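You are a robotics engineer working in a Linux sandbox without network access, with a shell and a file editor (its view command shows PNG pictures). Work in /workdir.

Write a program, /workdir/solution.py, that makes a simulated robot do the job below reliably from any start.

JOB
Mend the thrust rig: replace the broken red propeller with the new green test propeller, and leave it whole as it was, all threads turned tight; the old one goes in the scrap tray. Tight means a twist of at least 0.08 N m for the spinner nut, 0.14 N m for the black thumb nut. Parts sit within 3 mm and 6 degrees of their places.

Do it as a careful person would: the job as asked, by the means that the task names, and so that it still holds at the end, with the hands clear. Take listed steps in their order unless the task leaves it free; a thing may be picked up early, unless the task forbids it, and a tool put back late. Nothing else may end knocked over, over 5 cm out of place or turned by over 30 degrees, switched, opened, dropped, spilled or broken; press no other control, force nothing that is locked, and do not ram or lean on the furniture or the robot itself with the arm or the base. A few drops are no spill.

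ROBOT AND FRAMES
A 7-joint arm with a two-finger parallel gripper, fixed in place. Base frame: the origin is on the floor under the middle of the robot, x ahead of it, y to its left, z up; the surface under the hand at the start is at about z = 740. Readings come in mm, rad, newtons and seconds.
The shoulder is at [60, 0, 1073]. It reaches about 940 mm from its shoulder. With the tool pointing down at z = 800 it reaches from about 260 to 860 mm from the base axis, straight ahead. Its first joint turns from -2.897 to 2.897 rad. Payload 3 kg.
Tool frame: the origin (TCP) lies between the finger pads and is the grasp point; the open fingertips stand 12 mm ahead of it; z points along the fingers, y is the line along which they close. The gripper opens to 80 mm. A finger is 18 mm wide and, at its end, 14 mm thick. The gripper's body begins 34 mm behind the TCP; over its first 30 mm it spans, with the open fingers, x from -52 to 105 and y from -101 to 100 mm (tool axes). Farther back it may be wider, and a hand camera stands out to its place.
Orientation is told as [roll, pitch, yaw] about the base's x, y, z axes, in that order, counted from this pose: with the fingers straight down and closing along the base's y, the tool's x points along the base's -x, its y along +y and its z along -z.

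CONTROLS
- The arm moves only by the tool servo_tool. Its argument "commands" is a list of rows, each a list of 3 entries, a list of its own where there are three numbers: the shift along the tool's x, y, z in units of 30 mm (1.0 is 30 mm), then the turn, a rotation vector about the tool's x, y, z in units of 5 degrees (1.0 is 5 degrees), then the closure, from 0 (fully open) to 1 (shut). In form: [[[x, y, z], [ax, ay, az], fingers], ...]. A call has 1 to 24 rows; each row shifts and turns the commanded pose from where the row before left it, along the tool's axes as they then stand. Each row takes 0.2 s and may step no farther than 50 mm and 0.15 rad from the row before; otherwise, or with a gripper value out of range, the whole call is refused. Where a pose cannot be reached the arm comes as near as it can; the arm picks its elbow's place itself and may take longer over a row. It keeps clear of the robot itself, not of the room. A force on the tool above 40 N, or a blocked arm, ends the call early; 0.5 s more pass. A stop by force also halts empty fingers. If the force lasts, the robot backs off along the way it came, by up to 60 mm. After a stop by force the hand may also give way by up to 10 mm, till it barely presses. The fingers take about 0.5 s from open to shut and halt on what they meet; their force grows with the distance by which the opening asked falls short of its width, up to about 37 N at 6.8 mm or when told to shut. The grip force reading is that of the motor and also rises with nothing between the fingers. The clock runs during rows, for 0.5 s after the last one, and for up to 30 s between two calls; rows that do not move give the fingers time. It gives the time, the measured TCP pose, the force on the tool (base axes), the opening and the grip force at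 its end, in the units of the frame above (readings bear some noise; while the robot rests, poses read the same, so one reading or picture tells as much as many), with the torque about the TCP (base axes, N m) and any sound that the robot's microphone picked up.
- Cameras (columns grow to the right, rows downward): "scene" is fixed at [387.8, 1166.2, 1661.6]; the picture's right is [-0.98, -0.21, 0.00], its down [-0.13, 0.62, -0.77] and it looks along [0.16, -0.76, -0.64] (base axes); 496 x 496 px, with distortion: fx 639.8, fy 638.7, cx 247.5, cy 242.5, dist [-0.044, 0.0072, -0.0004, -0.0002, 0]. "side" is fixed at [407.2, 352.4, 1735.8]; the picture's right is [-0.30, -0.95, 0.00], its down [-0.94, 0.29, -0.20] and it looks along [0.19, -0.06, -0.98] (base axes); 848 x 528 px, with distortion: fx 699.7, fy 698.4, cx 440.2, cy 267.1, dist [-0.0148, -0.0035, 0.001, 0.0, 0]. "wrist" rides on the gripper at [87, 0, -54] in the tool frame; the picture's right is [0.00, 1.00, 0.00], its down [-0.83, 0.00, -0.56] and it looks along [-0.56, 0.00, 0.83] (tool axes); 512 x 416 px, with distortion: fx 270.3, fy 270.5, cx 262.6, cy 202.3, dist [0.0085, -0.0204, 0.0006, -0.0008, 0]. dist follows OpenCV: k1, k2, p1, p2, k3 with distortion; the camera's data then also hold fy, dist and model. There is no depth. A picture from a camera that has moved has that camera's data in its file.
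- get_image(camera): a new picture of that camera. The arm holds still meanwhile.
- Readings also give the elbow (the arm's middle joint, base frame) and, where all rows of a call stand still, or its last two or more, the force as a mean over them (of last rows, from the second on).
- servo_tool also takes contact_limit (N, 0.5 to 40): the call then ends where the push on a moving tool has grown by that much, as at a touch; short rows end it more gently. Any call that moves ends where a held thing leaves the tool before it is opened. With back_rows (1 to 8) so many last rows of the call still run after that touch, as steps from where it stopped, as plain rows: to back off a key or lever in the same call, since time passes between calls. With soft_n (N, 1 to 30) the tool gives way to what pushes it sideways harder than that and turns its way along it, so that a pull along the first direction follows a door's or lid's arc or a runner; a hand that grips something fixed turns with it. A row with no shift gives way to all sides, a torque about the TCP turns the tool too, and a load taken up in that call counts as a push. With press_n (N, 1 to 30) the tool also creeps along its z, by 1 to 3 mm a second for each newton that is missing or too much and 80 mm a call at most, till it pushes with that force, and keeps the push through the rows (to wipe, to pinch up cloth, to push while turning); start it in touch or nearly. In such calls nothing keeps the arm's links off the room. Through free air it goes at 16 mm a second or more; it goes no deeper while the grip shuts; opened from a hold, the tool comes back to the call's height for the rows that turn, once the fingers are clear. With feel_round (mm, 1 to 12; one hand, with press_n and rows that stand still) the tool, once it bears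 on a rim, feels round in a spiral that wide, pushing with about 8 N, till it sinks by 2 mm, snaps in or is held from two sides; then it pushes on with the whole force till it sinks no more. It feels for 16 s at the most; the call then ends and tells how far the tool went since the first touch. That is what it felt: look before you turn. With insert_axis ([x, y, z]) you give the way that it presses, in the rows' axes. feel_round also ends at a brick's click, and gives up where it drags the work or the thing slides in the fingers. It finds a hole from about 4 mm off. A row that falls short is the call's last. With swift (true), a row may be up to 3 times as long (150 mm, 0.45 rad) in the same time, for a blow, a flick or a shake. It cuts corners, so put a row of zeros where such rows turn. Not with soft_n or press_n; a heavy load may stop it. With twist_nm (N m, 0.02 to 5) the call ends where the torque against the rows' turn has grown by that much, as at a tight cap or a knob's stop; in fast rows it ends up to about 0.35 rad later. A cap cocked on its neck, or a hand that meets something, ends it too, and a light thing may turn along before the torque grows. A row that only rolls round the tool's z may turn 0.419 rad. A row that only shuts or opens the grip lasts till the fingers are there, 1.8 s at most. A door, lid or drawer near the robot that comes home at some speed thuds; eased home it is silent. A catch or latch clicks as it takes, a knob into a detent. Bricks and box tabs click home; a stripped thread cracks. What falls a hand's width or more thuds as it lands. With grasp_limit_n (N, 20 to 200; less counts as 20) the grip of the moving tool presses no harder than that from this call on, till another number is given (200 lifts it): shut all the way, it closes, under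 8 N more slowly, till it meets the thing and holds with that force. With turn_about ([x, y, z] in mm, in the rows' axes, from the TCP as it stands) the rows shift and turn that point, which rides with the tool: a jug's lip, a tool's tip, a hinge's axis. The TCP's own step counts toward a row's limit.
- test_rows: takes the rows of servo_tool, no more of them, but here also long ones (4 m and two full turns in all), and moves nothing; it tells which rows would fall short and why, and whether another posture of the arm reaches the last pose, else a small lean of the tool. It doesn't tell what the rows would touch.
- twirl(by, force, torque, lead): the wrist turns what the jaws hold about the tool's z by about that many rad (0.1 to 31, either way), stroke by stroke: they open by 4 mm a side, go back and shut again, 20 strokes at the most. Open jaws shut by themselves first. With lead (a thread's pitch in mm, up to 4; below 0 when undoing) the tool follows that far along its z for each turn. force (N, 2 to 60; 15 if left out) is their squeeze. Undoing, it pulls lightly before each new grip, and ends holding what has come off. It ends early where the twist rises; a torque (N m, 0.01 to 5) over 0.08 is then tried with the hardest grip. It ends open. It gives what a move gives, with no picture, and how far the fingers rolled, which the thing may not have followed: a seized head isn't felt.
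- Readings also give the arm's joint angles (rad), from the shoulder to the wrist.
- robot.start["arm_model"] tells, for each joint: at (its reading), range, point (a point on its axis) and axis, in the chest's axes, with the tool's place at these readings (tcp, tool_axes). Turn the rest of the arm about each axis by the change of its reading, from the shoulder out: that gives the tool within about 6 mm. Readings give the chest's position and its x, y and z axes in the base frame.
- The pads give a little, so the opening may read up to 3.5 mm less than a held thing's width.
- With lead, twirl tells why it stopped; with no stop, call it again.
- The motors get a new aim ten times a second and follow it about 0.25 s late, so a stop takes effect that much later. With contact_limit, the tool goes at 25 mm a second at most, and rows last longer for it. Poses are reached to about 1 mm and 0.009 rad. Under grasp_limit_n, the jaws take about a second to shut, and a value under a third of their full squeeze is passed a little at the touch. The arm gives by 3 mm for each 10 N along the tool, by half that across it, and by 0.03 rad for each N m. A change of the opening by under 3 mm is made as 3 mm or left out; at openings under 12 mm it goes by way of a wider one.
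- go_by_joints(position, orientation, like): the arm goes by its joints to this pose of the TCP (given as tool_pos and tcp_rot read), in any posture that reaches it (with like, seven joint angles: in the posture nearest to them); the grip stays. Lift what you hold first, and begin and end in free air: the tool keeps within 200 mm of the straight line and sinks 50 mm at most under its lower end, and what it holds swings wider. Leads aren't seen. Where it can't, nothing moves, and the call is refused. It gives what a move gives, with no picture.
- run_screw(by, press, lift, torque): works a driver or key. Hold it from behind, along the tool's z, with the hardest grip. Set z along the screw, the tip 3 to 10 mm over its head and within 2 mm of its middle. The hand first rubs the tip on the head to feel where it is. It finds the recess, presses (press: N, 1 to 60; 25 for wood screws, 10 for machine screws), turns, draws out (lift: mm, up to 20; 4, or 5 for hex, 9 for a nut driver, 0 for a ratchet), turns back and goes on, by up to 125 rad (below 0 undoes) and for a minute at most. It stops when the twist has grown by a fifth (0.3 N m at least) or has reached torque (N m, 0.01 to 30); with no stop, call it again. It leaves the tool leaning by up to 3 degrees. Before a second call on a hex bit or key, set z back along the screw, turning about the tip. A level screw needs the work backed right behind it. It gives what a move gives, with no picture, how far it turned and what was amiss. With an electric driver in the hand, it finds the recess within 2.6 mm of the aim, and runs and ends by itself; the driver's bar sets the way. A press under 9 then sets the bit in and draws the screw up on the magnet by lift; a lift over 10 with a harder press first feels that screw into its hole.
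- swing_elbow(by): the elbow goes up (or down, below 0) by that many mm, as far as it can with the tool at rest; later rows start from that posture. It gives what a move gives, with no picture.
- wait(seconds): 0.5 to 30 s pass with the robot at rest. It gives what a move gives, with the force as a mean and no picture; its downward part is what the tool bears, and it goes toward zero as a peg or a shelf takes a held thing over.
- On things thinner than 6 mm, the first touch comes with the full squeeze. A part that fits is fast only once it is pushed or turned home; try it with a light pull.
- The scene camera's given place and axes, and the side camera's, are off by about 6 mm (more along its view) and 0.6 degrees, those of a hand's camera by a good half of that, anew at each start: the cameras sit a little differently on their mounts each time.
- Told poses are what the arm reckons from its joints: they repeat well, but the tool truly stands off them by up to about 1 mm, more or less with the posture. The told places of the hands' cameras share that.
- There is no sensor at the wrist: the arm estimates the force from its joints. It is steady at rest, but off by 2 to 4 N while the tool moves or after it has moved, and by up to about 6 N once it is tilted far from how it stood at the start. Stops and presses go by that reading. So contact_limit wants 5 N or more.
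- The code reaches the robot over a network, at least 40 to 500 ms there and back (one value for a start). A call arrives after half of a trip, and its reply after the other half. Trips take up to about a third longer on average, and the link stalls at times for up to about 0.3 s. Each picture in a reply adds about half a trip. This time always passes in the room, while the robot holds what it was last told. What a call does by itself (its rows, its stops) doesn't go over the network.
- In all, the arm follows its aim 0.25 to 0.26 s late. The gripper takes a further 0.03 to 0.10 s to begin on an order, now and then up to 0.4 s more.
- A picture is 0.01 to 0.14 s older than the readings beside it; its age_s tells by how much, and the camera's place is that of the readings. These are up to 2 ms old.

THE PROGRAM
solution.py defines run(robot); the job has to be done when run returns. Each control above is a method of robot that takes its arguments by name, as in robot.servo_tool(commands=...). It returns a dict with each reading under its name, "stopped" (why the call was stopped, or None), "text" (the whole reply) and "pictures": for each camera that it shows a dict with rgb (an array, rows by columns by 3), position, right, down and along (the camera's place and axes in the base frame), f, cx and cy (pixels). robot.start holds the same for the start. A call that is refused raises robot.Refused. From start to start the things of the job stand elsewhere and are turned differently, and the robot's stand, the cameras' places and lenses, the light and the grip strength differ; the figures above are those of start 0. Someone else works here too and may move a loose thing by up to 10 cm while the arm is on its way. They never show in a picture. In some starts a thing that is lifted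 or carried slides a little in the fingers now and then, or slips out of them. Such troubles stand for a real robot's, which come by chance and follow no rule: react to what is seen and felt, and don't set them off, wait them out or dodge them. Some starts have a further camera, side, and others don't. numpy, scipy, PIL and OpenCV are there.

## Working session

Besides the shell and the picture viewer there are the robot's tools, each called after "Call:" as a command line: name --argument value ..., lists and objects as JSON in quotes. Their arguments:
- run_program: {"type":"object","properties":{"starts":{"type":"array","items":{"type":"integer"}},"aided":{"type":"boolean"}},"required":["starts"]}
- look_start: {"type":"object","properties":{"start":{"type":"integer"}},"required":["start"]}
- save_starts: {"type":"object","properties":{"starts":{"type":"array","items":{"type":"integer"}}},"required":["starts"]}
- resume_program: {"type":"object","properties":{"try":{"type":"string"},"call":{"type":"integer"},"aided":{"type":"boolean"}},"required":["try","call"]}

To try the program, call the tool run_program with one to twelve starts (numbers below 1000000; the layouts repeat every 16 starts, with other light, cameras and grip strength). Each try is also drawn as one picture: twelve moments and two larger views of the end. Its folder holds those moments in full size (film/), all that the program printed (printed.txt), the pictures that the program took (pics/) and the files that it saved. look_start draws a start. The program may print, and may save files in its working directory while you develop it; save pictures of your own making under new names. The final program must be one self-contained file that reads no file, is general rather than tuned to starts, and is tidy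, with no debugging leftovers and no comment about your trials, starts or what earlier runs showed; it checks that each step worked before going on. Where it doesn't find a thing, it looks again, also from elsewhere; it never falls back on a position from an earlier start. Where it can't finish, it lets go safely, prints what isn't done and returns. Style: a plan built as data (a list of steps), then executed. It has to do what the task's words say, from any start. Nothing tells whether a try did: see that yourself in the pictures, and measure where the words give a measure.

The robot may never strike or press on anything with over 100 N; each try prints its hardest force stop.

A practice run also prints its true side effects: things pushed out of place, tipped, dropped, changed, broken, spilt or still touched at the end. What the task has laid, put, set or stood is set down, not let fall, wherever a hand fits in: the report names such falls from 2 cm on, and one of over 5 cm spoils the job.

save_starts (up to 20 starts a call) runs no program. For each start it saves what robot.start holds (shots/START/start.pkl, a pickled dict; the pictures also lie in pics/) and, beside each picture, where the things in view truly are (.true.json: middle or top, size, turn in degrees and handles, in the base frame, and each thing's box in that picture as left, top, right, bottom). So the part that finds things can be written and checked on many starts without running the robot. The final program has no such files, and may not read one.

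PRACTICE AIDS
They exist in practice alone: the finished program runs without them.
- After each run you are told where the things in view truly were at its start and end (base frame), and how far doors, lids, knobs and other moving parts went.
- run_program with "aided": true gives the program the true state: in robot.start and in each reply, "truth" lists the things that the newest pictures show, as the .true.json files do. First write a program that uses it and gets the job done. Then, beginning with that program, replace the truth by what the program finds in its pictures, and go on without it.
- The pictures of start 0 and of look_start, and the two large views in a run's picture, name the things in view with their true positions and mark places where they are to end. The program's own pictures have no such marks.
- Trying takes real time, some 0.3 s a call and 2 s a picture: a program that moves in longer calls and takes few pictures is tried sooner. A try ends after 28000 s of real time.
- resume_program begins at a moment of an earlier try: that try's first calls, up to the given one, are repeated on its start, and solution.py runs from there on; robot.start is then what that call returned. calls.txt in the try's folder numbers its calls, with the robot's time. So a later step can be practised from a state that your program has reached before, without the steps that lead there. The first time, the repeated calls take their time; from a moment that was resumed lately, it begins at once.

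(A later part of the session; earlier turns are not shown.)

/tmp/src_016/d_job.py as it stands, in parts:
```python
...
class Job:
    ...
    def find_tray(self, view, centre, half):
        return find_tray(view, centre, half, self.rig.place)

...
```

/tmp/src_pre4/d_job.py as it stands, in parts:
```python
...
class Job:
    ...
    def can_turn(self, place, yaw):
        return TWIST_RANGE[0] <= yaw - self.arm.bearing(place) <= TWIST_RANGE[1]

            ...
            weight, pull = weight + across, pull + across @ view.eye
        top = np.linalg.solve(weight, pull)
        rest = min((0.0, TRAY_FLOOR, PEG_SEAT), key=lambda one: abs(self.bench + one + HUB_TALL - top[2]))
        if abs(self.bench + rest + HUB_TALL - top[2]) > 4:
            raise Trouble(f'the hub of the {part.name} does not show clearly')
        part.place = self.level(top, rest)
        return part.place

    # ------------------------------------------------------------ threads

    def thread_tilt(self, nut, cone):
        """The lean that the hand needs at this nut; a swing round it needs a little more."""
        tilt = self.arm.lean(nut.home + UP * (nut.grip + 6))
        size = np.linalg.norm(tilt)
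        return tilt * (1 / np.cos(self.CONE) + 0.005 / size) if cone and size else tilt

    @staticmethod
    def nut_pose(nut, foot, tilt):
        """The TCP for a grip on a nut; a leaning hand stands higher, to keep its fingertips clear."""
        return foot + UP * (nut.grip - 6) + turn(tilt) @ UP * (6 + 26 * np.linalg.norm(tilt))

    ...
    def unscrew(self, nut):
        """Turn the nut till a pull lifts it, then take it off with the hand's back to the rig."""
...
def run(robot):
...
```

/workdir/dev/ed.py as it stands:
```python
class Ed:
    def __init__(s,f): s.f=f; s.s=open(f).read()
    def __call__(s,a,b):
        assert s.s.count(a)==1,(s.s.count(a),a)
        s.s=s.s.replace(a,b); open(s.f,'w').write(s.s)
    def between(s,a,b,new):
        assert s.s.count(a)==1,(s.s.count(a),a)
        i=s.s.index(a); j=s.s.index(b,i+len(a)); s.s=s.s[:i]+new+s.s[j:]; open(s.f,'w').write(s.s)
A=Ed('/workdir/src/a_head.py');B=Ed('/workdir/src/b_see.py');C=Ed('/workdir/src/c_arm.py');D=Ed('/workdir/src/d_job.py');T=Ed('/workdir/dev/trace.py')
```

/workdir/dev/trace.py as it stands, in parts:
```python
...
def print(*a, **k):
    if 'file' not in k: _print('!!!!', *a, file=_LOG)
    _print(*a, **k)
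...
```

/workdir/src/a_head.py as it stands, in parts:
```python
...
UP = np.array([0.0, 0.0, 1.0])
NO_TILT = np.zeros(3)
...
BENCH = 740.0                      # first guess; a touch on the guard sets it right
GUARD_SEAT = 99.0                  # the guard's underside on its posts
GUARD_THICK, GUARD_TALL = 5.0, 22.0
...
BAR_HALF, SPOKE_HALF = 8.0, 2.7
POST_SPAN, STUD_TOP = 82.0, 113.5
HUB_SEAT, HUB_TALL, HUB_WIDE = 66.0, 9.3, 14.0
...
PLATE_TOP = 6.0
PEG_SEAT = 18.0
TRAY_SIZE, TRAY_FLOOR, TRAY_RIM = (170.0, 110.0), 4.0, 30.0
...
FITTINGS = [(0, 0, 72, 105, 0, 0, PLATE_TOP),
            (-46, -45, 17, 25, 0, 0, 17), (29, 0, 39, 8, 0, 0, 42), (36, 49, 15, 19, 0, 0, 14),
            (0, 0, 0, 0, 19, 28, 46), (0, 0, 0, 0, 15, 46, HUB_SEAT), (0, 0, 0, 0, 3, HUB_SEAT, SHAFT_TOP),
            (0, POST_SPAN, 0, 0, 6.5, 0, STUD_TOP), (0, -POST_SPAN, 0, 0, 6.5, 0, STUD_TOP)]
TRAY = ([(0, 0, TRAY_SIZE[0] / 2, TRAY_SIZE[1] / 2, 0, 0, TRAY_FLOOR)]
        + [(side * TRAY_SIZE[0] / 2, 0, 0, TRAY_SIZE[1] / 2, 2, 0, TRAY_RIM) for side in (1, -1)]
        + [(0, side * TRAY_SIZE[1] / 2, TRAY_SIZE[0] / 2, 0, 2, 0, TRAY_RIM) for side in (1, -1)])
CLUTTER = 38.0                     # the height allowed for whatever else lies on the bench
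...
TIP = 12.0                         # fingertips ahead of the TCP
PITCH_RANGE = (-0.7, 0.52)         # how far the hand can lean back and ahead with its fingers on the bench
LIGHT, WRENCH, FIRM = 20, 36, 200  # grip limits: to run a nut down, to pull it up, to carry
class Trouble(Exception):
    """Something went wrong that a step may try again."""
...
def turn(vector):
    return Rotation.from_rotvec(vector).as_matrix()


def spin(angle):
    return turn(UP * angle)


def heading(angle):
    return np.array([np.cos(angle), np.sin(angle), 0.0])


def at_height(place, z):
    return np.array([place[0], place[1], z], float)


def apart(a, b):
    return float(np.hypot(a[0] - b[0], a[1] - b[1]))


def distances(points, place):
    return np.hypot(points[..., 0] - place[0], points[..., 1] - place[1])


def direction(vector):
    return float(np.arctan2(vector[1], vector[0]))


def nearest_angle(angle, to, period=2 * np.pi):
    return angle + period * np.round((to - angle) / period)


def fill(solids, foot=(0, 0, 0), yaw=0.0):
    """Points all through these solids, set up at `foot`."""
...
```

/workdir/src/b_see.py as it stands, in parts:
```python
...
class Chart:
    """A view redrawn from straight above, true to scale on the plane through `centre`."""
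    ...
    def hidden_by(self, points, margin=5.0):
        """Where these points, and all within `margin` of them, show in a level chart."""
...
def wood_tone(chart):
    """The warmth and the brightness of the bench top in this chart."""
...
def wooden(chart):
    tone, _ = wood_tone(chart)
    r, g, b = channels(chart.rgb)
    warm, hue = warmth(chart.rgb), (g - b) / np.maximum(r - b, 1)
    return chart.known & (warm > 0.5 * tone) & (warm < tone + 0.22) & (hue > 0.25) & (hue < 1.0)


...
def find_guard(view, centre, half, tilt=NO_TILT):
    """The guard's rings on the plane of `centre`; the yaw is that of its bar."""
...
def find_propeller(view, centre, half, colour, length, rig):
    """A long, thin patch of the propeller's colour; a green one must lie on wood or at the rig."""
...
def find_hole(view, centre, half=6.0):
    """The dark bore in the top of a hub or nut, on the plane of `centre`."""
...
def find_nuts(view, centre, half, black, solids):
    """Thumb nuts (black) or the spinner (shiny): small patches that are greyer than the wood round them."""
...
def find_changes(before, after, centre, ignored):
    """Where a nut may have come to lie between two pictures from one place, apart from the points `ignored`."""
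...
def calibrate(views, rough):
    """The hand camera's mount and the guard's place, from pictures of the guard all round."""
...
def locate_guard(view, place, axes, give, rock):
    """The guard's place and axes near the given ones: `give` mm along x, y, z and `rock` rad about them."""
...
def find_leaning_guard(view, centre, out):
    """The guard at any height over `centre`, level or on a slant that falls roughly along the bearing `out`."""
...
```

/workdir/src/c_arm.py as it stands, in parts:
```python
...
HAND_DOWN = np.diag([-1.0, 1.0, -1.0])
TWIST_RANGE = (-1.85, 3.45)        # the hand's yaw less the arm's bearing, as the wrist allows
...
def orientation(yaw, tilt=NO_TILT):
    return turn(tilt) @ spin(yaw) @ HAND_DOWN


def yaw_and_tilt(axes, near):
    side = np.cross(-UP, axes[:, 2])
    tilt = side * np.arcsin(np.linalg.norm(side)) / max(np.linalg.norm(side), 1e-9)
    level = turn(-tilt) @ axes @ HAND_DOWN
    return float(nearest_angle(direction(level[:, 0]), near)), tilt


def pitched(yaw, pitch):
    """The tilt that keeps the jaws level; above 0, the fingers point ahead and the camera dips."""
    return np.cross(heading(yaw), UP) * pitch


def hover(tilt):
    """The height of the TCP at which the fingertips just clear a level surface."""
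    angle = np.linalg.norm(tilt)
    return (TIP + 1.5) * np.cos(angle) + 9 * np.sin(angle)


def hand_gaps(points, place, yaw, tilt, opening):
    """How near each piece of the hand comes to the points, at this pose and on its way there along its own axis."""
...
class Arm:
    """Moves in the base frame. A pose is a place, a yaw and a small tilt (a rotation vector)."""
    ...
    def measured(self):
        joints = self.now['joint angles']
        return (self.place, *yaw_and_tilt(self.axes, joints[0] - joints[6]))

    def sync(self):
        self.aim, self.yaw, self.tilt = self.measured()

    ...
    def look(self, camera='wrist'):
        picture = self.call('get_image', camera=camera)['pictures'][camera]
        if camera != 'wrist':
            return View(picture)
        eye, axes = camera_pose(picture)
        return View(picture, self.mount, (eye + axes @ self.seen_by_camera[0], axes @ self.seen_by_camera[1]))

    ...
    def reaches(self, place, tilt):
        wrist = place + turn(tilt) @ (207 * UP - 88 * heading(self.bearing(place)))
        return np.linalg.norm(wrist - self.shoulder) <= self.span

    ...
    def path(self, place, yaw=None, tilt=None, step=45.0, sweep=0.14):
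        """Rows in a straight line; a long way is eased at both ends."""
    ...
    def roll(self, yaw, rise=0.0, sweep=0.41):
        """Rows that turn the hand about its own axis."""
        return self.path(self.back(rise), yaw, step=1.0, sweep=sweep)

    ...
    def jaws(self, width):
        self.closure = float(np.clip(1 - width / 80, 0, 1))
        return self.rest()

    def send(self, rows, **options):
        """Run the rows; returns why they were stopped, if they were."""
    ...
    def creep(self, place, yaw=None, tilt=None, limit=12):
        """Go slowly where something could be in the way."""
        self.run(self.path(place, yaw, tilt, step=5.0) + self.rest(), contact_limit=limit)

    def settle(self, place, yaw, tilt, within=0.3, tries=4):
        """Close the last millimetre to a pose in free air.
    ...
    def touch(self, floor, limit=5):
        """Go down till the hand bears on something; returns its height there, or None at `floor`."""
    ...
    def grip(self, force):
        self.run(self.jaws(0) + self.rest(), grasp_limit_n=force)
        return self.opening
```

```bash
cd /workdir; cat > /tmp/e5.py <<'EOF'
exec(open('dev/ed.py').read())
B("for slant in np.arange(0.15, 0.8, 0.15) for aside","for slant in (0.2, 0.45, 0.7) for aside")
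B("    if share < 0.3:\n        return None\n    yaw, tilt","    if share < 0.18:\n        return None\n    yaw, tilt")
B('''    known = old.known & new.known & ~new.hidden_by(ignored, 10)
''','''    blades = np.max([colour(chart.rgb) for colour in (redness, greenness) for chart in (old, new)], 0) > 0.2
    known = old.known & new.known & ~new.hidden_by(ignored, 10) & ~ndimage.binary_dilation(blades, iterations=3)
''')
EOF
python /tmp/e5.py
cat > /tmp/new_top.py <<'EOF'
# ---------------------------------------------------------------- the job

@dataclass
class Part:
    name: str
    shape: list                    # upright solids on its foot
    wide: float                    # between the jaws
    tall: float
    middle: float                  # height over its foot at which it shows in a picture
    grip: float                    # height of the TCP over its foot
    seat: float                    # height of its foot on the rig
    reach: float                   # its radius, with the fingers round it
    along: float = 0.0             # its place along the guard's bar
    tight: float = 0.0             # the twist asked for, N m
    lead_in: float = 0.0           # height over its seat at which it rests on the bare thread
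    colour: object = None
    length: float = 0.0
    on_rig: bool = True
    fell: bool = False             # it has slipped from the fingers, and so may lie anyhow
    place: np.ndarray = None       # its foot, where last seen or put
    yaw: float = 0.0
    home: np.ndarray = None        # its foot on the rig
    spot: np.ndarray = None        # the place on the bench that is kept for it
    rise: float = 0.0              # how far a nut stands over its seat
    in_hand: np.ndarray = None     # its foot in the hand's frame
    lean: np.ndarray = None        # the hand's tilt, at yaw 0, with which it stands upright
    sag: float = 0.0               # how far it may hang below its foot in the hand

    @property
    def at_home(self):
        """On the rig, or lying loose where it belongs."""
        return self.on_rig or apart(self.place, self.home) < 8


def rig_parts():
    nut = dict(grip=13.5, reach=26, lead_in=5.0)
    thumb = dict(nut, shape=[(0, 0, 0, 0, 10, 0, 12)], wide=20.0, tall=12.0, middle=8.0, tight=0.14,
                 seat=GUARD_SEAT + GUARD_THICK)
    guard = [(0, 0, 0, 0, 70, 0, GUARD_THICK), (0, 0, 83, 0, BAR_HALF, 0, GUARD_THICK), (0, 0, 8, 0, 9, 0, GUARD_TALL)]
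    blades = dict(shape=[(0, 0, 55, 0, 9, 0, 10)], wide=HUB_WIDE, tall=HUB_TALL, middle=5.0, grip=13.7,
                  seat=HUB_SEAT, reach=65)
    parts = [Part('near thumb nut', along=-POST_SPAN, **thumb),
             Part('far thumb nut', along=POST_SPAN, **thumb),
             Part('guard', guard, wide=17.5, tall=GUARD_TALL, middle=3.0, grip=19.0, seat=GUARD_SEAT, reach=92),
             Part('spinner nut', [(0, 0, 0, 0, 7.5, 0, 21)], wide=15.0, tall=21.0, middle=15.0, seat=75.8,
                  tight=0.08, **nut),
             Part('red propeller', colour=redness, length=104, **blades),
             Part('green propeller', colour=greenness, length=127, on_rig=False, **blades)]
    return {part.name: part for part in parts}


class Job:
    CLEAR = 165.0                  # height of the TCP at which the hand clears the rig
    CONE = 0.45                    # half of a stroke that swings the leaning hand round a nut

    def __init__(self, robot):
        self.arm = Arm(robot)
        self.cameras = [name for name in ('side', 'scene') if name in robot.start['pictures']]
        self.parts = rig_parts()
        self.guard = self.parts['guard']
        self.nuts = [part for part in self.parts.values() if part.tight]
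        self.bench = BENCH
        self.rig = self.tray = self.held = None
        self.away = None           # the bearing from the rig's front to its back
        self.blade_yaw = None      # how the old blades stood
        self.grid = self.bare = self.clutter = None
        self.before = None         # pictures of the rig, and the nuts as they lay in them
        self.vain_grips = []

    # ------------------------------------------------------------ getting about

    def level(self, place, height):
        return at_height(place, self.bench + height)

    def over(self, place, tilt):
        """Where a hand that backs out of `place` along its own axis is clear of the rig."""
        back = turn(tilt) @ UP
        return place + back * max(self.bench + self.CLEAR - place[2], 0) / back[2]

    def rise(self):
        arm = self.arm
        if arm.place[2] < self.bench + self.CLEAR - 3:
            arm.run(arm.path(self.over(arm.aim, arm.tilt), step=25))

    def travel(self, place, yaw, tilt=None):
        """Out, across, and slowly in along the hand's axis to `place`."""
        arm = self.arm
        self.rise()
        arm.sync()
        if tilt is None:
            tilt = max(arm.lean(place), arm.lean(self.over(place, NO_TILT)), key=np.linalg.norm)
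        over = self.over(place, tilt)
        rows = arm.roll(yaw) if abs(yaw - arm.yaw) > 1.5 and arm.can_turn(arm.aim, yaw) else []
        arm.run(rows + arm.path(over, yaw, tilt) + arm.rest())
        if place[2] < over[2]:
            arm.creep(place)

    def solids(self, but):
        """Points all through the rig, the tray and the parts other than `but`."""
        things = [(FITTINGS, self.level(self.rig.place, 0), self.away),
                  (TRAY, self.level(self.tray.place, 0), self.tray.yaw)] if self.tray else []
        things += [(part.shape, part.place, part.yaw) for part in self.parts.values() if part is not but]
        return np.concatenate([fill(*thing) for thing in things])

    def clear_height(self, solids, place, yaw, tilt):
        """The least height of the TCP at which the hand and the held part pass over all that is there."""
        part = self.held
        foot = orientation(yaw, tilt) @ part.in_hand
        solids = solids[distances(solids, place) < 220]
        on_wood = self.room(part, place) > part.reach + 6 and np.linalg.norm(tilt) < 0.2
        ground = np.max(solids[distances(solids, place + foot) < part.reach + 6, 2] - self.bench,
                        initial=3 if on_wood else CLUTTER)
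        least, height = ground + 7 + 0.35 * part.tall + part.sag - foot[2], self.CLEAR
        while height > least:
            gap = hand_gaps(solids, self.level(place, height), yaw, tilt, part.wide).min()
            if gap < 9:
                break
            height -= gap - 7
        return max(height, least)

    def door(self, part):
        """Where the shortest way from the part's home leaves the rig's plate on the robot's side."""
        if part.along:
            return part.home + (heading(self.rig.yaw) * np.sign(part.along) - heading(self.away)) * 46
        return part.home - heading(self.away) * 150

    def carry(self, place, yaw, tilt):
        """Take the held part to over `place`, no higher than things require, so that a fall would be short."""
        arm, part, rows = self.arm, self.held, []
        solids = self.solids(part)
        arm.sync()
        while arm.aim[2] < self.bench + self.clear_height(solids, arm.aim, arm.yaw, arm.tilt) - 12:
            rows += arm.path(arm.back(14), step=20)
        by_door = (apart(arm.aim, part.home) < 20) != (apart(place, part.home) < 20)
        stops = np.array([arm.aim] + [self.door(part)] * by_door + [place])
        marks = np.cumsum([0] + [apart(*leg) + 0.01 for leg in zip(stops, stops[1:])])
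        leans = spin(-arm.yaw) @ arm.tilt, spin(-yaw) @ tilt
        count = max(marks[-1] / 14, (abs(yaw - arm.yaw) + np.linalg.norm(leans[1] - leans[0])) / 0.13)
        way = []
        for share in np.linspace(0, 1, int(count) + 2):
            turned = arm.yaw + (yaw - arm.yaw) * share
            way.append((np.array([np.interp(share * marks[-1], marks, axis) for axis in stops.T]),
                        turned, spin(turned) @ (leans[0] + (leans[1] - leans[0]) * share)))
        heights = [self.clear_height(solids, *pose) for pose in way]
        for (point, *axes), height in zip(way[1:], np.maximum(heights[:-1], heights[1:])):
            if abs(self.bench + height - arm.aim[2]) > 4:
                rows += arm.path(self.level(arm.aim, height), step=20)
            rows += arm.path(self.level(point, height), *axes, step=20)
        arm.run(rows + arm.rest())
        self.check_hold()

    def roomiest(self, part, choices):
        """Of the poses (place, yaw, tilt, cost) at a part, the one in reach where the hand is least hemmed in."""
        arm = self.arm
        choices = [(place, yaw, tilt, cost) for place, yaw, tilt, cost in choices if arm.can_turn(place, yaw)
                   and arm.reaches(place, tilt) and arm.reaches(self.over(place, tilt), tilt)
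                   and apart(self.over(place, tilt), arm.shoulder) > 210]
        if not choices:
            raise Trouble(f'the {part.name} is out of reach')
        clouds = [points[distances(points, choices[0][0]) < 220] for points in (self.solids(part), self.clutter)]

        def hemmed_in(choice):
            place, yaw, tilt, cost = choice
            for points, weight in zip(clouds, (1.0, 0.2)):
                gaps = hand_gaps(points[points[:, 2] > place[2] - hover(tilt) + 1], place, yaw, tilt, part.wide + 16)
                cost += weight * np.sum(np.maximum(10 - gaps, 0) ** 2)
            return cost

        return min(choices, key=hemmed_in)[:3]

    def yaws_along(self, place, yaw):
        """The hand's yaws along a line, each with a cost that favours the camera on the robot's side."""
        bearing = self.arm.bearing(place)
        choices = nearest_angle(yaw, bearing, np.pi) + np.pi * np.arange(-1, 2)
        return [(one, 2 * abs(one - bearing - 0.3)) for one in choices]

    # ------------------------------------------------------------ looking for things

    def look_at(self, place, height, yaw=None):
        """A picture from the hand, with `place` well in front of the fingers."""
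        yaw = self.arm.bearing(place) if yaw is None else yaw
        self.travel(self.level(place - heading(yaw) * height / 7, height), yaw)
        return self.arm.look()

    def lookouts(self):
        """Pictures from high over the bench, beginning near the rig."""
        arm = self.arm
        first = arm.bearing(self.rig.place if self.rig else arm.place)
        for radius, aside in ((480, 0), (480, -0.55), (480, 0.55), (620, 0), (620, -0.5), (380, -1.1), (380, 1.1)):
            self.travel(self.level(arm.shoulder + heading(first + aside) * radius, 310), first + aside)
            yield arm.look()

    def overviews(self):
        """Pictures of the rig from two fixed places before it."""
        self.rise()
        self.arm.run(self.arm.jaws(80))
        for before, height in ((90, 175), (170, 330)):
            self.travel(self.level(self.rig.place - heading(self.away) * before, height), self.away)
            yield self.arm.look()

    def confirm(self, find, height, hint):
        """Look at a likely place from close by, and follow up what shows near it."""
        for _ in range(3):
            if hint is None or apart(hint, self.arm.shoulder) > 880:
                break
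            at_rig = self.away is not None and apart(hint, self.rig.place) < 150
            view = self.look_at(hint, 190 + max(height - 40, 0), self.away if at_rig else None)
            seen = find(view, self.level(hint, height), 130)
            if seen and apart(seen.place, hint) < 30:
                seen.eye = view.eye
                return seen
            hint = seen and seen.place
        return None

    def search(self, name, find, height, last=None):
        """Find a thing: where it was, else with the room's cameras, else from all over the bench."""
        def hints():
            yield last
            middle = self.level(self.rig.place if self.rig else self.arm.place, height)
            for camera in self.cameras:
                yield find(self.arm.look(camera), middle, 600)
            for view in self.lookouts():
                yield find(view, self.level(self.arm.place + heading(self.arm.yaw) * 60, height), 350)

        for hint in filter(None, hints()):
            seen = self.confirm(find, height, hint.place)
            if seen:
                return seen
        raise Trouble(f'the {name} is not to be seen')

    def finder(self, part):
        if part is self.guard:
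            return find_guard
        if part.colour:
            return lambda *where: find_propeller(*where, part.colour, part.length, self.rig.place)
        solids = self.solids(part)
        others = self.clutter[distances(self.clutter, self.rig.place) > 200]

        def find(view, centre, half):
            found = [one for one in find_nuts(view, centre, half, bool(part.along), solids)
                     if distances(others, one.place).min(initial=99) > 6 or apart(one.place, part.place) < 15]
            return min(found, key=lambda one: apart(one.place, part.place if half > 200 else centre), default=None)
        return find

    def note_scene(self):
        """Keep pictures of the rig, by which a nut that falls can be told from all else."""
        self.before = list(self.overviews()), [fill(nut.shape, nut.place) for nut in self.nuts]

    def find_fallen(self, part):
        """Look for a part that may have come down on or near the rig."""
        plate, find = self.level(self.rig.place, PLATE_TOP + 4), self.finder(part)
        for old, view in zip(self.before[0], self.overviews()):
            if part is self.guard:
                seen = find_leaning_guard(view, self.level(plate - heading(self.away) * 70, 0), self.away + np.pi)
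            elif part.colour:
                seen = find(view, plate, 160)
            else:
                seen = self.find_fallen_nut(part, old, view)
            if seen:
                seen.eye = view.eye if seen.eye is None else seen.eye
                return seen
        return None

    def find_fallen_nut(self, nut, old, view):
        """A change on bare wood has to look like the nut; on anything else it is taken on trust, for a while."""
        solids = self.solids(nut)
        ignored = self.before[1] + [fill(other.shape, other.place) for other in self.nuts if other is not nut]
        for change in find_changes(old, view, self.level(self.rig.place, PLATE_TOP + 4), np.concatenate(ignored)):
            if distances(solids, change.place).min() > 20:
                seen = self.confirm(self.finder(nut), nut.middle, change.place)
                if seen:
                    return seen
            elif sum(apart(place, change.place) < 20 for place, _, _ in self.vain_grips) < 4:
                return change
        return None

    def seek(self, part):
        find, height = self.finder(part), part.place[2] - self.bench + part.middle
        seen = self.confirm(find, height, part.place)
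        if part.fell and (not seen or apart(seen.place, self.rig.place) < 175):
            seen = self.find_fallen(part) or seen
        seen = seen or self.search(part.name, find, height)
        part.place, part.yaw = at_height(seen.place, part.place[2]), seen.yaw
        return seen

    def come_close(self, part, seen, yaw, over):
        """Stand `over` the bench above a loose part, and see that it is still there."""
        again = self.finder(part)(self.look_at(seen.place, over, yaw), seen.place, 40)
        if again is None or apart(again.place, seen.place) > 7:
            raise Trouble(f'the {part.name} is not where it was seen')
        return again

    # ------------------------------------------------------------ holding and letting go

    def shut_on(self, part, force=FIRM):
        if abs(self.arm.grip(force) - part.wide) > 3.5:
            raise Trouble(f'the jaws did not get the {part.name}')

    def check_hold(self):
        part = self.held
        if part and self.arm.empty:
            self.note_left(part, fell=True)
            raise Trouble(f'the {part.name} slipped from the fingers')

    def note_left(self, part, fell=False):
        arm = self.arm
        part.place, part.yaw = self.level(arm.place + arm.axes @ part.in_hand, 0), arm.yaw
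        part.fell, self.held = part.fell or fell, None

    def lift(self, part, foot, by, sag=0.0):
        """Draw a gripped part straight up, off whatever its foot stands on."""
        arm = self.arm
        _, yaw, tilt = arm.measured()
        part.in_hand, part.lean, part.sag = arm.axes.T @ (foot - arm.place) * [1, 0, 1], spin(-yaw) @ tilt, sag
        if arm.send(arm.path(arm.aim + UP * by, step=2.0), contact_limit=11 if part.tight else 18) and not arm.empty:
            part.on_rig = part.at_home and not sag
            raise Trouble(f'the {part.name} sticks')
        self.held, part.on_rig = part, False
        self.check_hold()

    def let_go(self, part):
        arm = self.arm
        arm.run(arm.jaws(max(arm.opening, part.wide) + 14) + arm.rest())
        self.held = None
        arm.sync()
        arm.creep(arm.back(part.tall + 14))

    def lower_onto(self, part, place, yaws):
        """Bring the held part, upright and at the best of the (yaw, cost), down till it stands at `place`."""
        arm, choices = self.arm, []
        for yaw, cost in yaws:
            tilt = spin(yaw) @ part.lean
            pose = place - orientation(yaw, tilt) @ part.in_hand
            choices.append((pose, yaw, max(tilt, arm.lean(pose), key=np.linalg.norm), cost))
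        pose, yaw, tilt = self.roomiest(part, choices)
        self.carry(pose, yaw, tilt)
        if arm.aim[2] > pose[2] + 18 + part.sag:
            arm.creep(pose + UP * (14 + part.sag))
        height = arm.touch(place[2] + TIP - 3)
        self.check_hold()
        if height is None or height > pose[2] + 4 + 0.35 * part.tall + part.sag:
            self.bare &= distances(self.grid, place) > 20
            raise Trouble(f'the {part.name} did not come to stand')

    def set_aside(self, part):
        """Stand the held part on its spot, or on another if something has come to lie there."""
        if part.spot is None or self.room(part, part.spot) < part.reach + 4:
            part.spot = self.free_spot(part)
        self.lower_onto(part, part.spot, [(self.arm.yaw + more, 3 * abs(more)) for more in np.arange(-16, 17) * 0.2])
        self.note_left(part)
        self.let_go(part)

    def recover(self):
        """After a trouble: keep what is safely held, leave all else, and get clear."""
        arm = self.arm
        arm.sync()
        if self.held and arm.empty:
            self.note_left(self.held, fell=True)
        if self.held:
            arm.send(arm.path(arm.back(20), step=5.0), contact_limit=20)
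        else:
            arm.send(arm.jaws(min(max(arm.opening + 8, 30), 80)) + arm.rest())
            arm.send(arm.path(self.over(arm.aim, arm.tilt), step=5.0), contact_limit=20)

    def stand_down(self):
        """Put down whatever is held, on a free spot or else right below, and take the hand up."""
        for last_resort in (False, False, True):
            try:
                self.recover()
                if self.held and last_resort:
                    self.arm.send(self.arm.path(self.level(self.arm.aim, TIP), step=5.0), contact_limit=6)
                    self.let_go(self.held)
                elif self.held:
                    self.set_aside(self.held)
                return self.rise()
            except Exception as trouble:
                print(f'standing down: {trouble}')

    # ------------------------------------------------------------ the rig and the bench

    def find_rig(self):
        self.arm.run(self.arm.jaws(80))
        self.rig = self.search('rig', find_guard, GUARD_SEAT + 3)

    def measure_rig(self):
        """Feel the guard's height, then find its place and the camera's mount from four sides."""
        arm, rough = self.arm, self.rig
        bearing = arm.bearing(rough.place)
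        views = [self.look_at(rough.place - heading(bearing) * 60, 260)]
        for quarter in range(4):
            self.travel(self.level(rough.place, 175), bearing - 1.5 + quarter * np.pi / 2)
            views.append(arm.look())
        rough.place = self.level(rough.place, GUARD_SEAT)
        rough = calibrate(views, rough)[1]
        if rough.score < 0.35:
            self.rig = None
            self.find_rig()
            raise Trouble('the guard does not show clearly')
        yaw = nearest_angle(rough.yaw + np.pi / 2, bearing + 0.8, np.pi)
        self.bench = self.feel_top(rough.place + UP * GUARD_TALL, yaw) - GUARD_SEAT - GUARD_TALL
        arm.run(arm.jaws(80))
        rough.place = self.level(rough.place, GUARD_SEAT)
        arm.mount, self.rig = calibrate(views, rough)
        self.rig.yaw = nearest_angle(self.rig.yaw, bearing, np.pi)
        self.away = nearest_angle(self.rig.yaw + np.pi / 2, bearing, np.pi)
        for part in self.parts.values():
            part.home = self.level(self.rig.place + heading(self.rig.yaw) * part.along, part.seat)
            part.place, part.yaw = part.home, self.rig.yaw

    def feel_top(self, top, yaw):
        """The height of a flat top near `top`, felt with the shut fingers."""
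        arm = self.arm
        arm.run(arm.jaws(0))
        self.travel(top + UP * (TIP + 9), yaw)
        height = arm.touch(top[2] + TIP - 8)
        tilt = np.linalg.norm(arm.tilt)
        self.rise()
        if height is None:
            raise Trouble('the fingers felt nothing where they should')
        return height - TIP - (9 * tilt if tilt > 0.02 else 0)

    def survey_bench(self):
        """Find the spare parts, chart the bare wood before the rig and keep a spot on it for each part."""
        rig, green = self.rig, self.parts['green propeller']
        self.bare = seen = False
        for along in (100, -180):
            view = self.look_at(rig.place + heading(rig.yaw) * along - heading(self.away) * 240, 320, self.away)
            wood, known = self.chart_wood(view)
            self.bare, seen = self.bare | wood, seen | known
        behind = (self.grid - rig.place) @ heading(self.away)
        taken = ndimage.binary_opening(seen & ~self.bare) & (distances(self.grid, rig.place) > 135)
        taken[1::2], taken[:, 1::2] = False, False
        self.clutter = np.concatenate([self.grid[taken & ((height <= CLUTTER) | (behind > 130))] + UP * height
                                       for height in (12, 25, CLUTTER, 70, 110)])
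        spare = self.search(green.name, self.finder(green), PEG_SEAT + green.middle)
        green.place, green.yaw = self.level(spare.place, PEG_SEAT), spare.yaw
        self.bare &= (behind < 0) & (distances(self.grid, green.place) > 50)
        self.seek_tray()
        for part in sorted(self.parts.values(), key=lambda one: -one.reach):
            if not part.colour:
                part.spot = self.free_spot(part)

    def seek_tray(self):
        self.tray = self.search('scrap tray', lambda *where: find_tray(*where, self.rig.place), TRAY_RIM - 8, self.tray)
        return self.tray

    def chart_wood(self, view):
        """Which cells of the bench's grid show bare wood, and which show at all."""
        chart = Chart(view, self.level(self.rig.place, 0), 520, 4.0)
        self.grid = chart.points
        wood = ndimage.binary_closing(wooden(chart) & (chart.rgb[..., 0] > 0.45 * wood_tone(chart)[1]))
        return wood, ndimage.binary_erosion(chart.known, iterations=2)

    def check_spot(self, part):
        """Take whatever has come to lie near the part's spot off the chart of bare wood."""
        wood, known = self.chart_wood(self.look_at(part.spot, 220))
        for other in self.parts.values():
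            if not other.on_rig:
                known &= distances(self.grid, other.place) > other.reach
        self.bare &= wood | ~known | (distances(self.grid, part.spot) > part.reach + 30)

    def room(self, part, place):
        """How far the bare wood reaches round `place`, up to the other loose parts."""
        gaps = [apart(place, other.place) - other.reach + 10 for other in self.parts.values()
                if other is not part and not other.on_rig]
        return min([distances(self.grid[~self.bare], place).min()] + gaps)

    def free_spot(self, part):
        """Bare wood in easy reach, clear of the rig, of the edges and of the other parts and their spots."""
        spare = ndimage.distance_transform_edt(self.bare) * 4.0 - part.reach
        for other in self.parts.values():
            taken = other.spot if other.on_rig else other.place
            if other is not part and taken is not None:
                spare = np.minimum(spare, distances(self.grid, taken) - other.reach - part.reach)
        reach, away = distances(self.grid, self.arm.shoulder), distances(self.grid, self.rig.place)
        worth = np.minimum(spare, 40) + 3 * np.minimum(spare - 12, 0) - 0.1 * away
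        worth[(reach < 370) | (reach > 730) | (away < (190 if part is self.guard else 215)) | (spare < 0)] = -np.inf
        if not np.isfinite(worth.max()):
            raise Trouble(f'there is no room for the {part.name}')
        return self.grid[np.unravel_index(np.argmax(worth), worth.shape)]

    # ------------------------------------------------------------ picking parts up

    def hold(self, part):
        """Have the part in hand, wherever it lies by now."""
        if self.held is part:
            self.check_hold()
        elif part is self.guard:
            self.pick_guard()
        elif part.tight and part.at_home:
            self.unscrew(part)
        elif part.at_home or part.colour is greenness:
            self.pick_propeller(part)
        else:
            self.grab(part, self.seek(part))

    def miss(self, part, what):
        """A loose part that is not where it belongs after all has to be sought."""
        if not part.on_rig and part.at_home:
            part.place = self.level(self.door(part), 0)
        return Trouble(f'the {part.name} {what}')

    def grab(self, part, seen, grips=None):
        """Take a nut or a propeller that lies anyhow, by the roomiest of the grips (yaw, pitch)."""
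        arm, solids = self.arm, self.solids(part)
        bearing = arm.bearing(seen.place)
        if grips is None:
            yaws = seen.yaw + np.pi * np.arange(-2, 4) if part.colour else bearing + np.arange(*TWIST_RANGE, 0.2)
            grips = [(yaw, pitch) for yaw in yaws for pitch in (*PITCH_RANGE, -0.5, -0.3, -0.15, 0, 0.15, 0.35)]

        def ground(place):
            under = solids[(distances(solids, place) < 4) & (solids[:, 2] < self.bench + 45), 2]
            return at_height(place, under.max(initial=self.bench))

        sight = seen.place - seen.eye
        middle = ground(seen.place + sight * (ground(seen.place)[2] + part.middle - seen.place[2]) / sight[2])
        choices = []
        for along in (-40, -20, 0, 20, 40) if part.colour else (0,):
            foot = ground(middle + heading(seen.yaw) * along)
            for yaw, pitch in grips:
                tilt = pitched(yaw, pitch)
                place = foot + UP * hover(tilt) - heading(yaw) * 3 * np.sin(pitch)
                again = sum(apart(place, at) < 15 and abs(yaw - at_yaw) < 0.5 and np.linalg.norm(tilt - at_tilt) < 0.2
                            for at, at_yaw, at_tilt in self.vain_grips)
                cost = 20 * abs(pitch) + 0.2 * abs(along) + abs(yaw - bearing) + 40 * again
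                choices.append((place, yaw, tilt, cost))
        place, yaw, tilt = self.roomiest(part, choices)
        self.vain_grips.append((place, yaw, tilt))
        self.rise()
        arm.run(arm.jaws(part.wide + 16))
        self.travel(place + turn(tilt) @ UP * 12, yaw, tilt)
        if arm.send(arm.path(place, step=1.5) + arm.rest(), contact_limit=7):
            arm.run(arm.path(arm.back(2)))
        if not 1.5 < arm.grip(FIRM) < part.wide + 10:
            raise Trouble(f'the jaws did not get the {part.name}')
        self.lift(part, at_height(middle, place[2] - hover(tilt)), 8, sag=0.25 * part.reach)
        self.vain_grips.clear()

    def lay_free(self, part):
        """See that a loose part lies on open wood, with room for the hand all round."""
        for _ in range(3):
            if self.held or part.at_home:
                self.hold(part)
                self.set_aside(part)
            seen = self.seek(part)
            if (apart(seen.place, self.rig.place) > 205 and self.room(part, seen.place) > 25
                    and not self.arm.lean(part.place).any()):
                return seen
            self.grab(part, seen)
        raise Trouble(f'the {part.name} does not lie free')

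    def tip_over(self, nut, seen, yaw):
        """Turn the nut's side that faces along `yaw` downward; returns the way that its top faces then."""
        self.grab(nut, seen, [(yaw + np.pi * half, PITCH_RANGE[1 - half % 2]) for half in range(-3, 4)])
        nut.lean = pitched(0, sum(PITCH_RANGE)) - nut.lean
        nut.in_hand = orientation(0, nut.lean).T @ -UP * hover(nut.lean)
        self.set_aside(nut)
        return self.arm.yaw + np.pi * (np.dot(nut.lean, pitched(0, 1)) > 0)

    def stand_up(self, nut, seen):
        """Turn a lying nut square to the jaws, feel which end of the spinner is its foot, and tip it onto that."""
        arm, pose = self.arm, nut.place + UP * nut.grip
        yaws = arm.bearing(pose) - 0.4 + np.arange(4) * np.pi / 4
        arm.run(arm.jaws(46))
        self.travel(pose, yaws[0])
        for yaw in yaws:
            arm.run(arm.jaws(46) + arm.roll(yaw) + arm.rest())
            if arm.grip(LIGHT) < min(nut.wide, nut.tall) + 1.3:
                break
        if nut.along:
            yaw += np.pi / 2
        else:
            arm.run(arm.jaws(30) + arm.path(pose + heading(yaw) * 15, step=8.0) + arm.rest())
            yaw += np.pi * (arm.grip(LIGHT) < 13.3)
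        arm.run(arm.jaws(34) + arm.rest())
        self.tip_over(nut, seen, yaw)

    def turn_over(self, nut):
        yaw = self.arm.bearing(nut.place)
        for _ in range(2):
            yaw = self.tip_over(nut, self.seek(nut), yaw)

    def centre_nut(self, nut):
        """Two grips at right angles bring a nut that stands on open wood onto the hand's axis."""
        arm = self.arm
        for _ in range(4):
            seen = self.lay_free(nut)
            bearing, either = arm.bearing(seen.place), nut.place + UP * (nut.tall + nut.wide) / 2
            if not nut.fell or abs(self.feel_top(either, bearing) - self.bench - nut.tall) < 3:
                break
            self.stand_up(nut, seen)
        else:
            raise Trouble(f'the {nut.name} does not stand up')
        facing = np.clip(nearest_angle(direction(self.rig.place - seen.place), bearing), bearing - 1.5, bearing + 1.5)
        foot = self.level(self.come_close(nut, seen, facing + np.pi / 2, 75).place, 0)
        arm.run(arm.jaws(nut.wide + 24) + arm.path(foot + UP * (nut.tall + TIP + 8), step=20))
        arm.creep(foot + UP * nut.grip)
        arm.settle(foot + UP * nut.grip, facing + np.pi / 2, NO_TILT, within=0.7)
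        self.shut_on(nut, LIGHT)
        first = arm.place
        arm.run(arm.jaws(nut.wide + 16) + arm.roll(facing) + arm.rest())
        self.shut_on(nut, LIGHT)
        ahead = arm.axes[:, 0] * [1, 1, 0]
        foot = self.level(arm.place + ahead * np.dot(first - arm.place, ahead), 0)
        lean = np.linalg.norm(self.thread_tilt(nut, cone=True))
        if lean:
            tilt = pitched(arm.yaw, lean)
            pose = self.nut_pose(nut, foot, tilt)
            arm.run(arm.jaws(nut.wide + 6) + arm.path(arm.aim + pose - arm.place, tilt=tilt, step=2.0) + arm.rest())
            arm.settle(pose, arm.yaw, tilt)
        self.shut_on(nut)
        self.lift(nut, foot, 8)

    def grip_top(self, part, foot, yaw, slant=NO_TILT):
        """From close above, shut the jaws on the guard's block or on a hub."""
        arm, up = self.arm, turn(slant) @ UP
        pose = foot + up * part.grip
        tilt = slant if slant.any() else arm.lean(pose)
        near = pose + up * max(24, np.dot(arm.aim - pose, up) - 70)
        arm.run(arm.jaws(part.wide + 16) + arm.path(near, yaw, tilt))
        arm.creep(pose)
        arm.settle(pose, yaw, tilt, within=0.4)
        self.shut_on(part)

    def pick_guard(self):
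        """Grip the guard's block, square to the guard, which may lean on something after a fall."""
        arm, guard = self.arm, self.guard
        if guard.at_home:
            place, axes = guard.home, spin(self.rig.yaw)
            yaw = nearest_angle(self.rig.yaw, arm.bearing(place) + 0.8, np.pi)
            self.travel(self.level(place, self.CLEAR), yaw)
            view = arm.look()
        else:
            seen = self.seek(guard)
            up = turn(seen.tilt) @ UP
            pose = seen.place + up * (guard.grip - guard.middle)
            tilt = max(seen.tilt, arm.lean(pose), key=np.linalg.norm)
            yaw = self.roomiest(guard, [(pose, one, tilt, cost) for one, cost in self.yaws_along(pose, seen.yaw)])[1]
            self.travel(pose + up * 90 - heading(yaw) * 16, yaw, tilt)
            view = arm.look()
            seen = find_guard(view, seen.place, 40, seen.tilt) or seen
            place, axes = seen.place - up * guard.middle, turn(seen.tilt) @ spin(seen.yaw)
        doubt = 20 if guard.fell else 1
        foot, axes, share = locate_guard(view, place, axes, [5, 5, 0.3 * doubt], [0.005 * doubt, 0.005 * doubt, 0.1])
        if share < (0.18 if guard.fell else 0.3):
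            raise self.miss(guard, 'does not show clearly')
        bar, slant = yaw_and_tilt(axes @ HAND_DOWN, yaw)
        if np.linalg.norm(slant) < 0.04:
            slant = NO_TILT
        if abs(foot[2] - place[2]) < 2:
            foot = at_height(foot, place[2])
        self.grip_top(guard, foot, nearest_angle(bar, yaw, np.pi), slant)
        self.lift(guard, foot, 20, sag=guard.reach * np.linalg.norm(slant))
        guard.lean = NO_TILT

    def blades_on_shaft(self, part):
        """The yaw of the hand that grips the propeller on the shaft."""
        bearing = self.arm.bearing(part.home)
        for aside in (0, 1.5):
            seen = self.finder(part)(self.look_at(part.home, self.CLEAR, bearing + aside), part.home + UP * 5, 10)
            if seen is not None and apart(seen.place, part.home) < 20:
                part.yaw = nearest_angle(seen.yaw, bearing + 0.8, np.pi)
                return part.yaw
        raise self.miss(part, 'does not show on the shaft')

    def pick_propeller(self, part):
        """Grip the hub across the blades."""
        if part.at_home:
            foot, yaw = part.home, self.blades_on_shaft(part)
        else:
            seen = self.lay_free(part) if part.fell else self.seek(part)
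            pose = part.place + UP * part.grip
            yaws = self.yaws_along(pose, seen.yaw)
            yaw = self.roomiest(part, [(pose, one, self.arm.lean(pose), cost) for one, cost in yaws])[1]
            seen = self.come_close(part, seen, yaw, 125)
            yaw = nearest_angle(seen.yaw, yaw, np.pi)
            foot = self.locate_hub(part, seen, yaw)
            if foot[2] > self.bench + TRAY_FLOOR + 1:
                self.bare &= distances(self.grid, foot) > 50
        self.grip_top(part, foot, yaw)
        self.lift(part, foot, 20 if part.at_home else 14)

    def locate_hub(self, part, seen, yaw):
        """The foot of a loose propeller's hub, from its bore as seen from two sides."""
        arm = self.arm
        across = yaw + np.pi / 2 * np.sign(arm.bearing(seen.place) + 0.3 - yaw)
        top = seen.place + UP * (HUB_TALL - part.middle)
        weight, pull = np.zeros((3, 3)), np.zeros(3)
        for side in (across, yaw):
            arm.run(arm.roll(side))
            arm.creep(self.level(seen.place - heading(side) * 20, 88))
            view = arm.look()
            bore = find_hole(view, top, 14)
            if bore is None:
                raise Trouble(f'the hub of the {part.name} does not show')
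            ray = (bore.place - view.eye) / np.linalg.norm(bore.place - view.eye)
            sideways = np.eye(3) - np.outer(ray, ray)
            weight, pull = weight + sideways, pull + sideways @ view.eye
        top = np.linalg.solve(weight, pull)
        rest = min((0.0, TRAY_FLOOR, PEG_SEAT), key=lambda one: abs(self.bench + one + HUB_TALL - top[2]))
        if abs(self.bench + rest + HUB_TALL - top[2]) > 4:
            raise Trouble(f'the hub of the {part.name} does not show clearly')
        part.place = self.level(top, rest)
        return part.place

EOF
python - <<'EOF'
s=open('/workdir/src/d_job.py').read()
i=s.index("    # ------------------------------------------------------------ threads")
open('/workdir/src/d_job.py','w').write(open('/tmp/new_top.py').read()+s[i:])
EOF
python - <<'EOF'
import re,glob,numpy as np
# touch height at thread start, relative to the expected pose
for d in sorted(glob.glob('/workdir/runs/01[67]_*'))+['/workdir/runs/022_start9']:
    L=open(d+'/log.txt').read().split('\n'); out=[]
    cal=[l for l in L if '= calibrate' in l][-1]; z=float(re.search(r'place=\(\[([^\]]*)\]',cal).group(1).split(',')[2])-99
    for i,l in enumerate(L):
        if '= touch' in l and 'start_thread' in L[i-1]:
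            m=re.search(r'y-?[\d.]+ \[\s*([-\d.]+)\s+([-\d.]+)\s*\]',L[i-1]); t=np.radians(np.hypot(float(m.group(1)),float(m.group(2))))
            h=l.split()[-1]
            if h=='None': out.append(None); continue
            h=float(h)-z-(26*t if t>0.03 else 0)
            out.append(('T%.1f' % (h-122.5)) if h>110 else 'S%.1f'%(h-94.3))
    print(d[14:],' '.join(map(str,out)))
EOF
```

```text
016_start1 S0.1 T-0.3 T0.7
016_start11 S0.4 T-0.3
016_start12 S-0.9 T0.2 T0.7
016_start13 S-0.6 T0.1 T0.5
016_start15 S0.3 T0.6 T0.2
016_start2 S0.2 T1.1
016_start26 S-0.9 T0.4 T0.1
016_start5 S-0.5 T0.1 T0.5
016_start6 S0.1 T0.3 T-0.0
016_start7 S-0.3 T0.3 T0.5
016_start8 
016_start9 S-0.6 T0.1 T0.6
017_start10 S0.9 T0.5 T0.3
017_start11 S-0.2 T1.9 T3.4 T3.5 T3.5 T0.9
017_start15 S0.2 T0.8 T1.1
017_start2 S0.1 T0.5 T0.9
017_start20 S-0.4 T1.1 T1.7 T-0.6
017_start21 
017_start22 
017_start23 S-0.6 T0.8 T0.3
017_start27 S-0.7 T0.8 T1.0
017_start4 S-0.1 T0.7 T0.5
017_start7 S0.2
017_start8 S-0.7 T0.0 T-0.2
022_start9 T-4.5 T-4.6 None T-4.4 None T-4.0 None T-4.8 None None None T3.1 T-3.5 None None T-3.4 T-3.5
```

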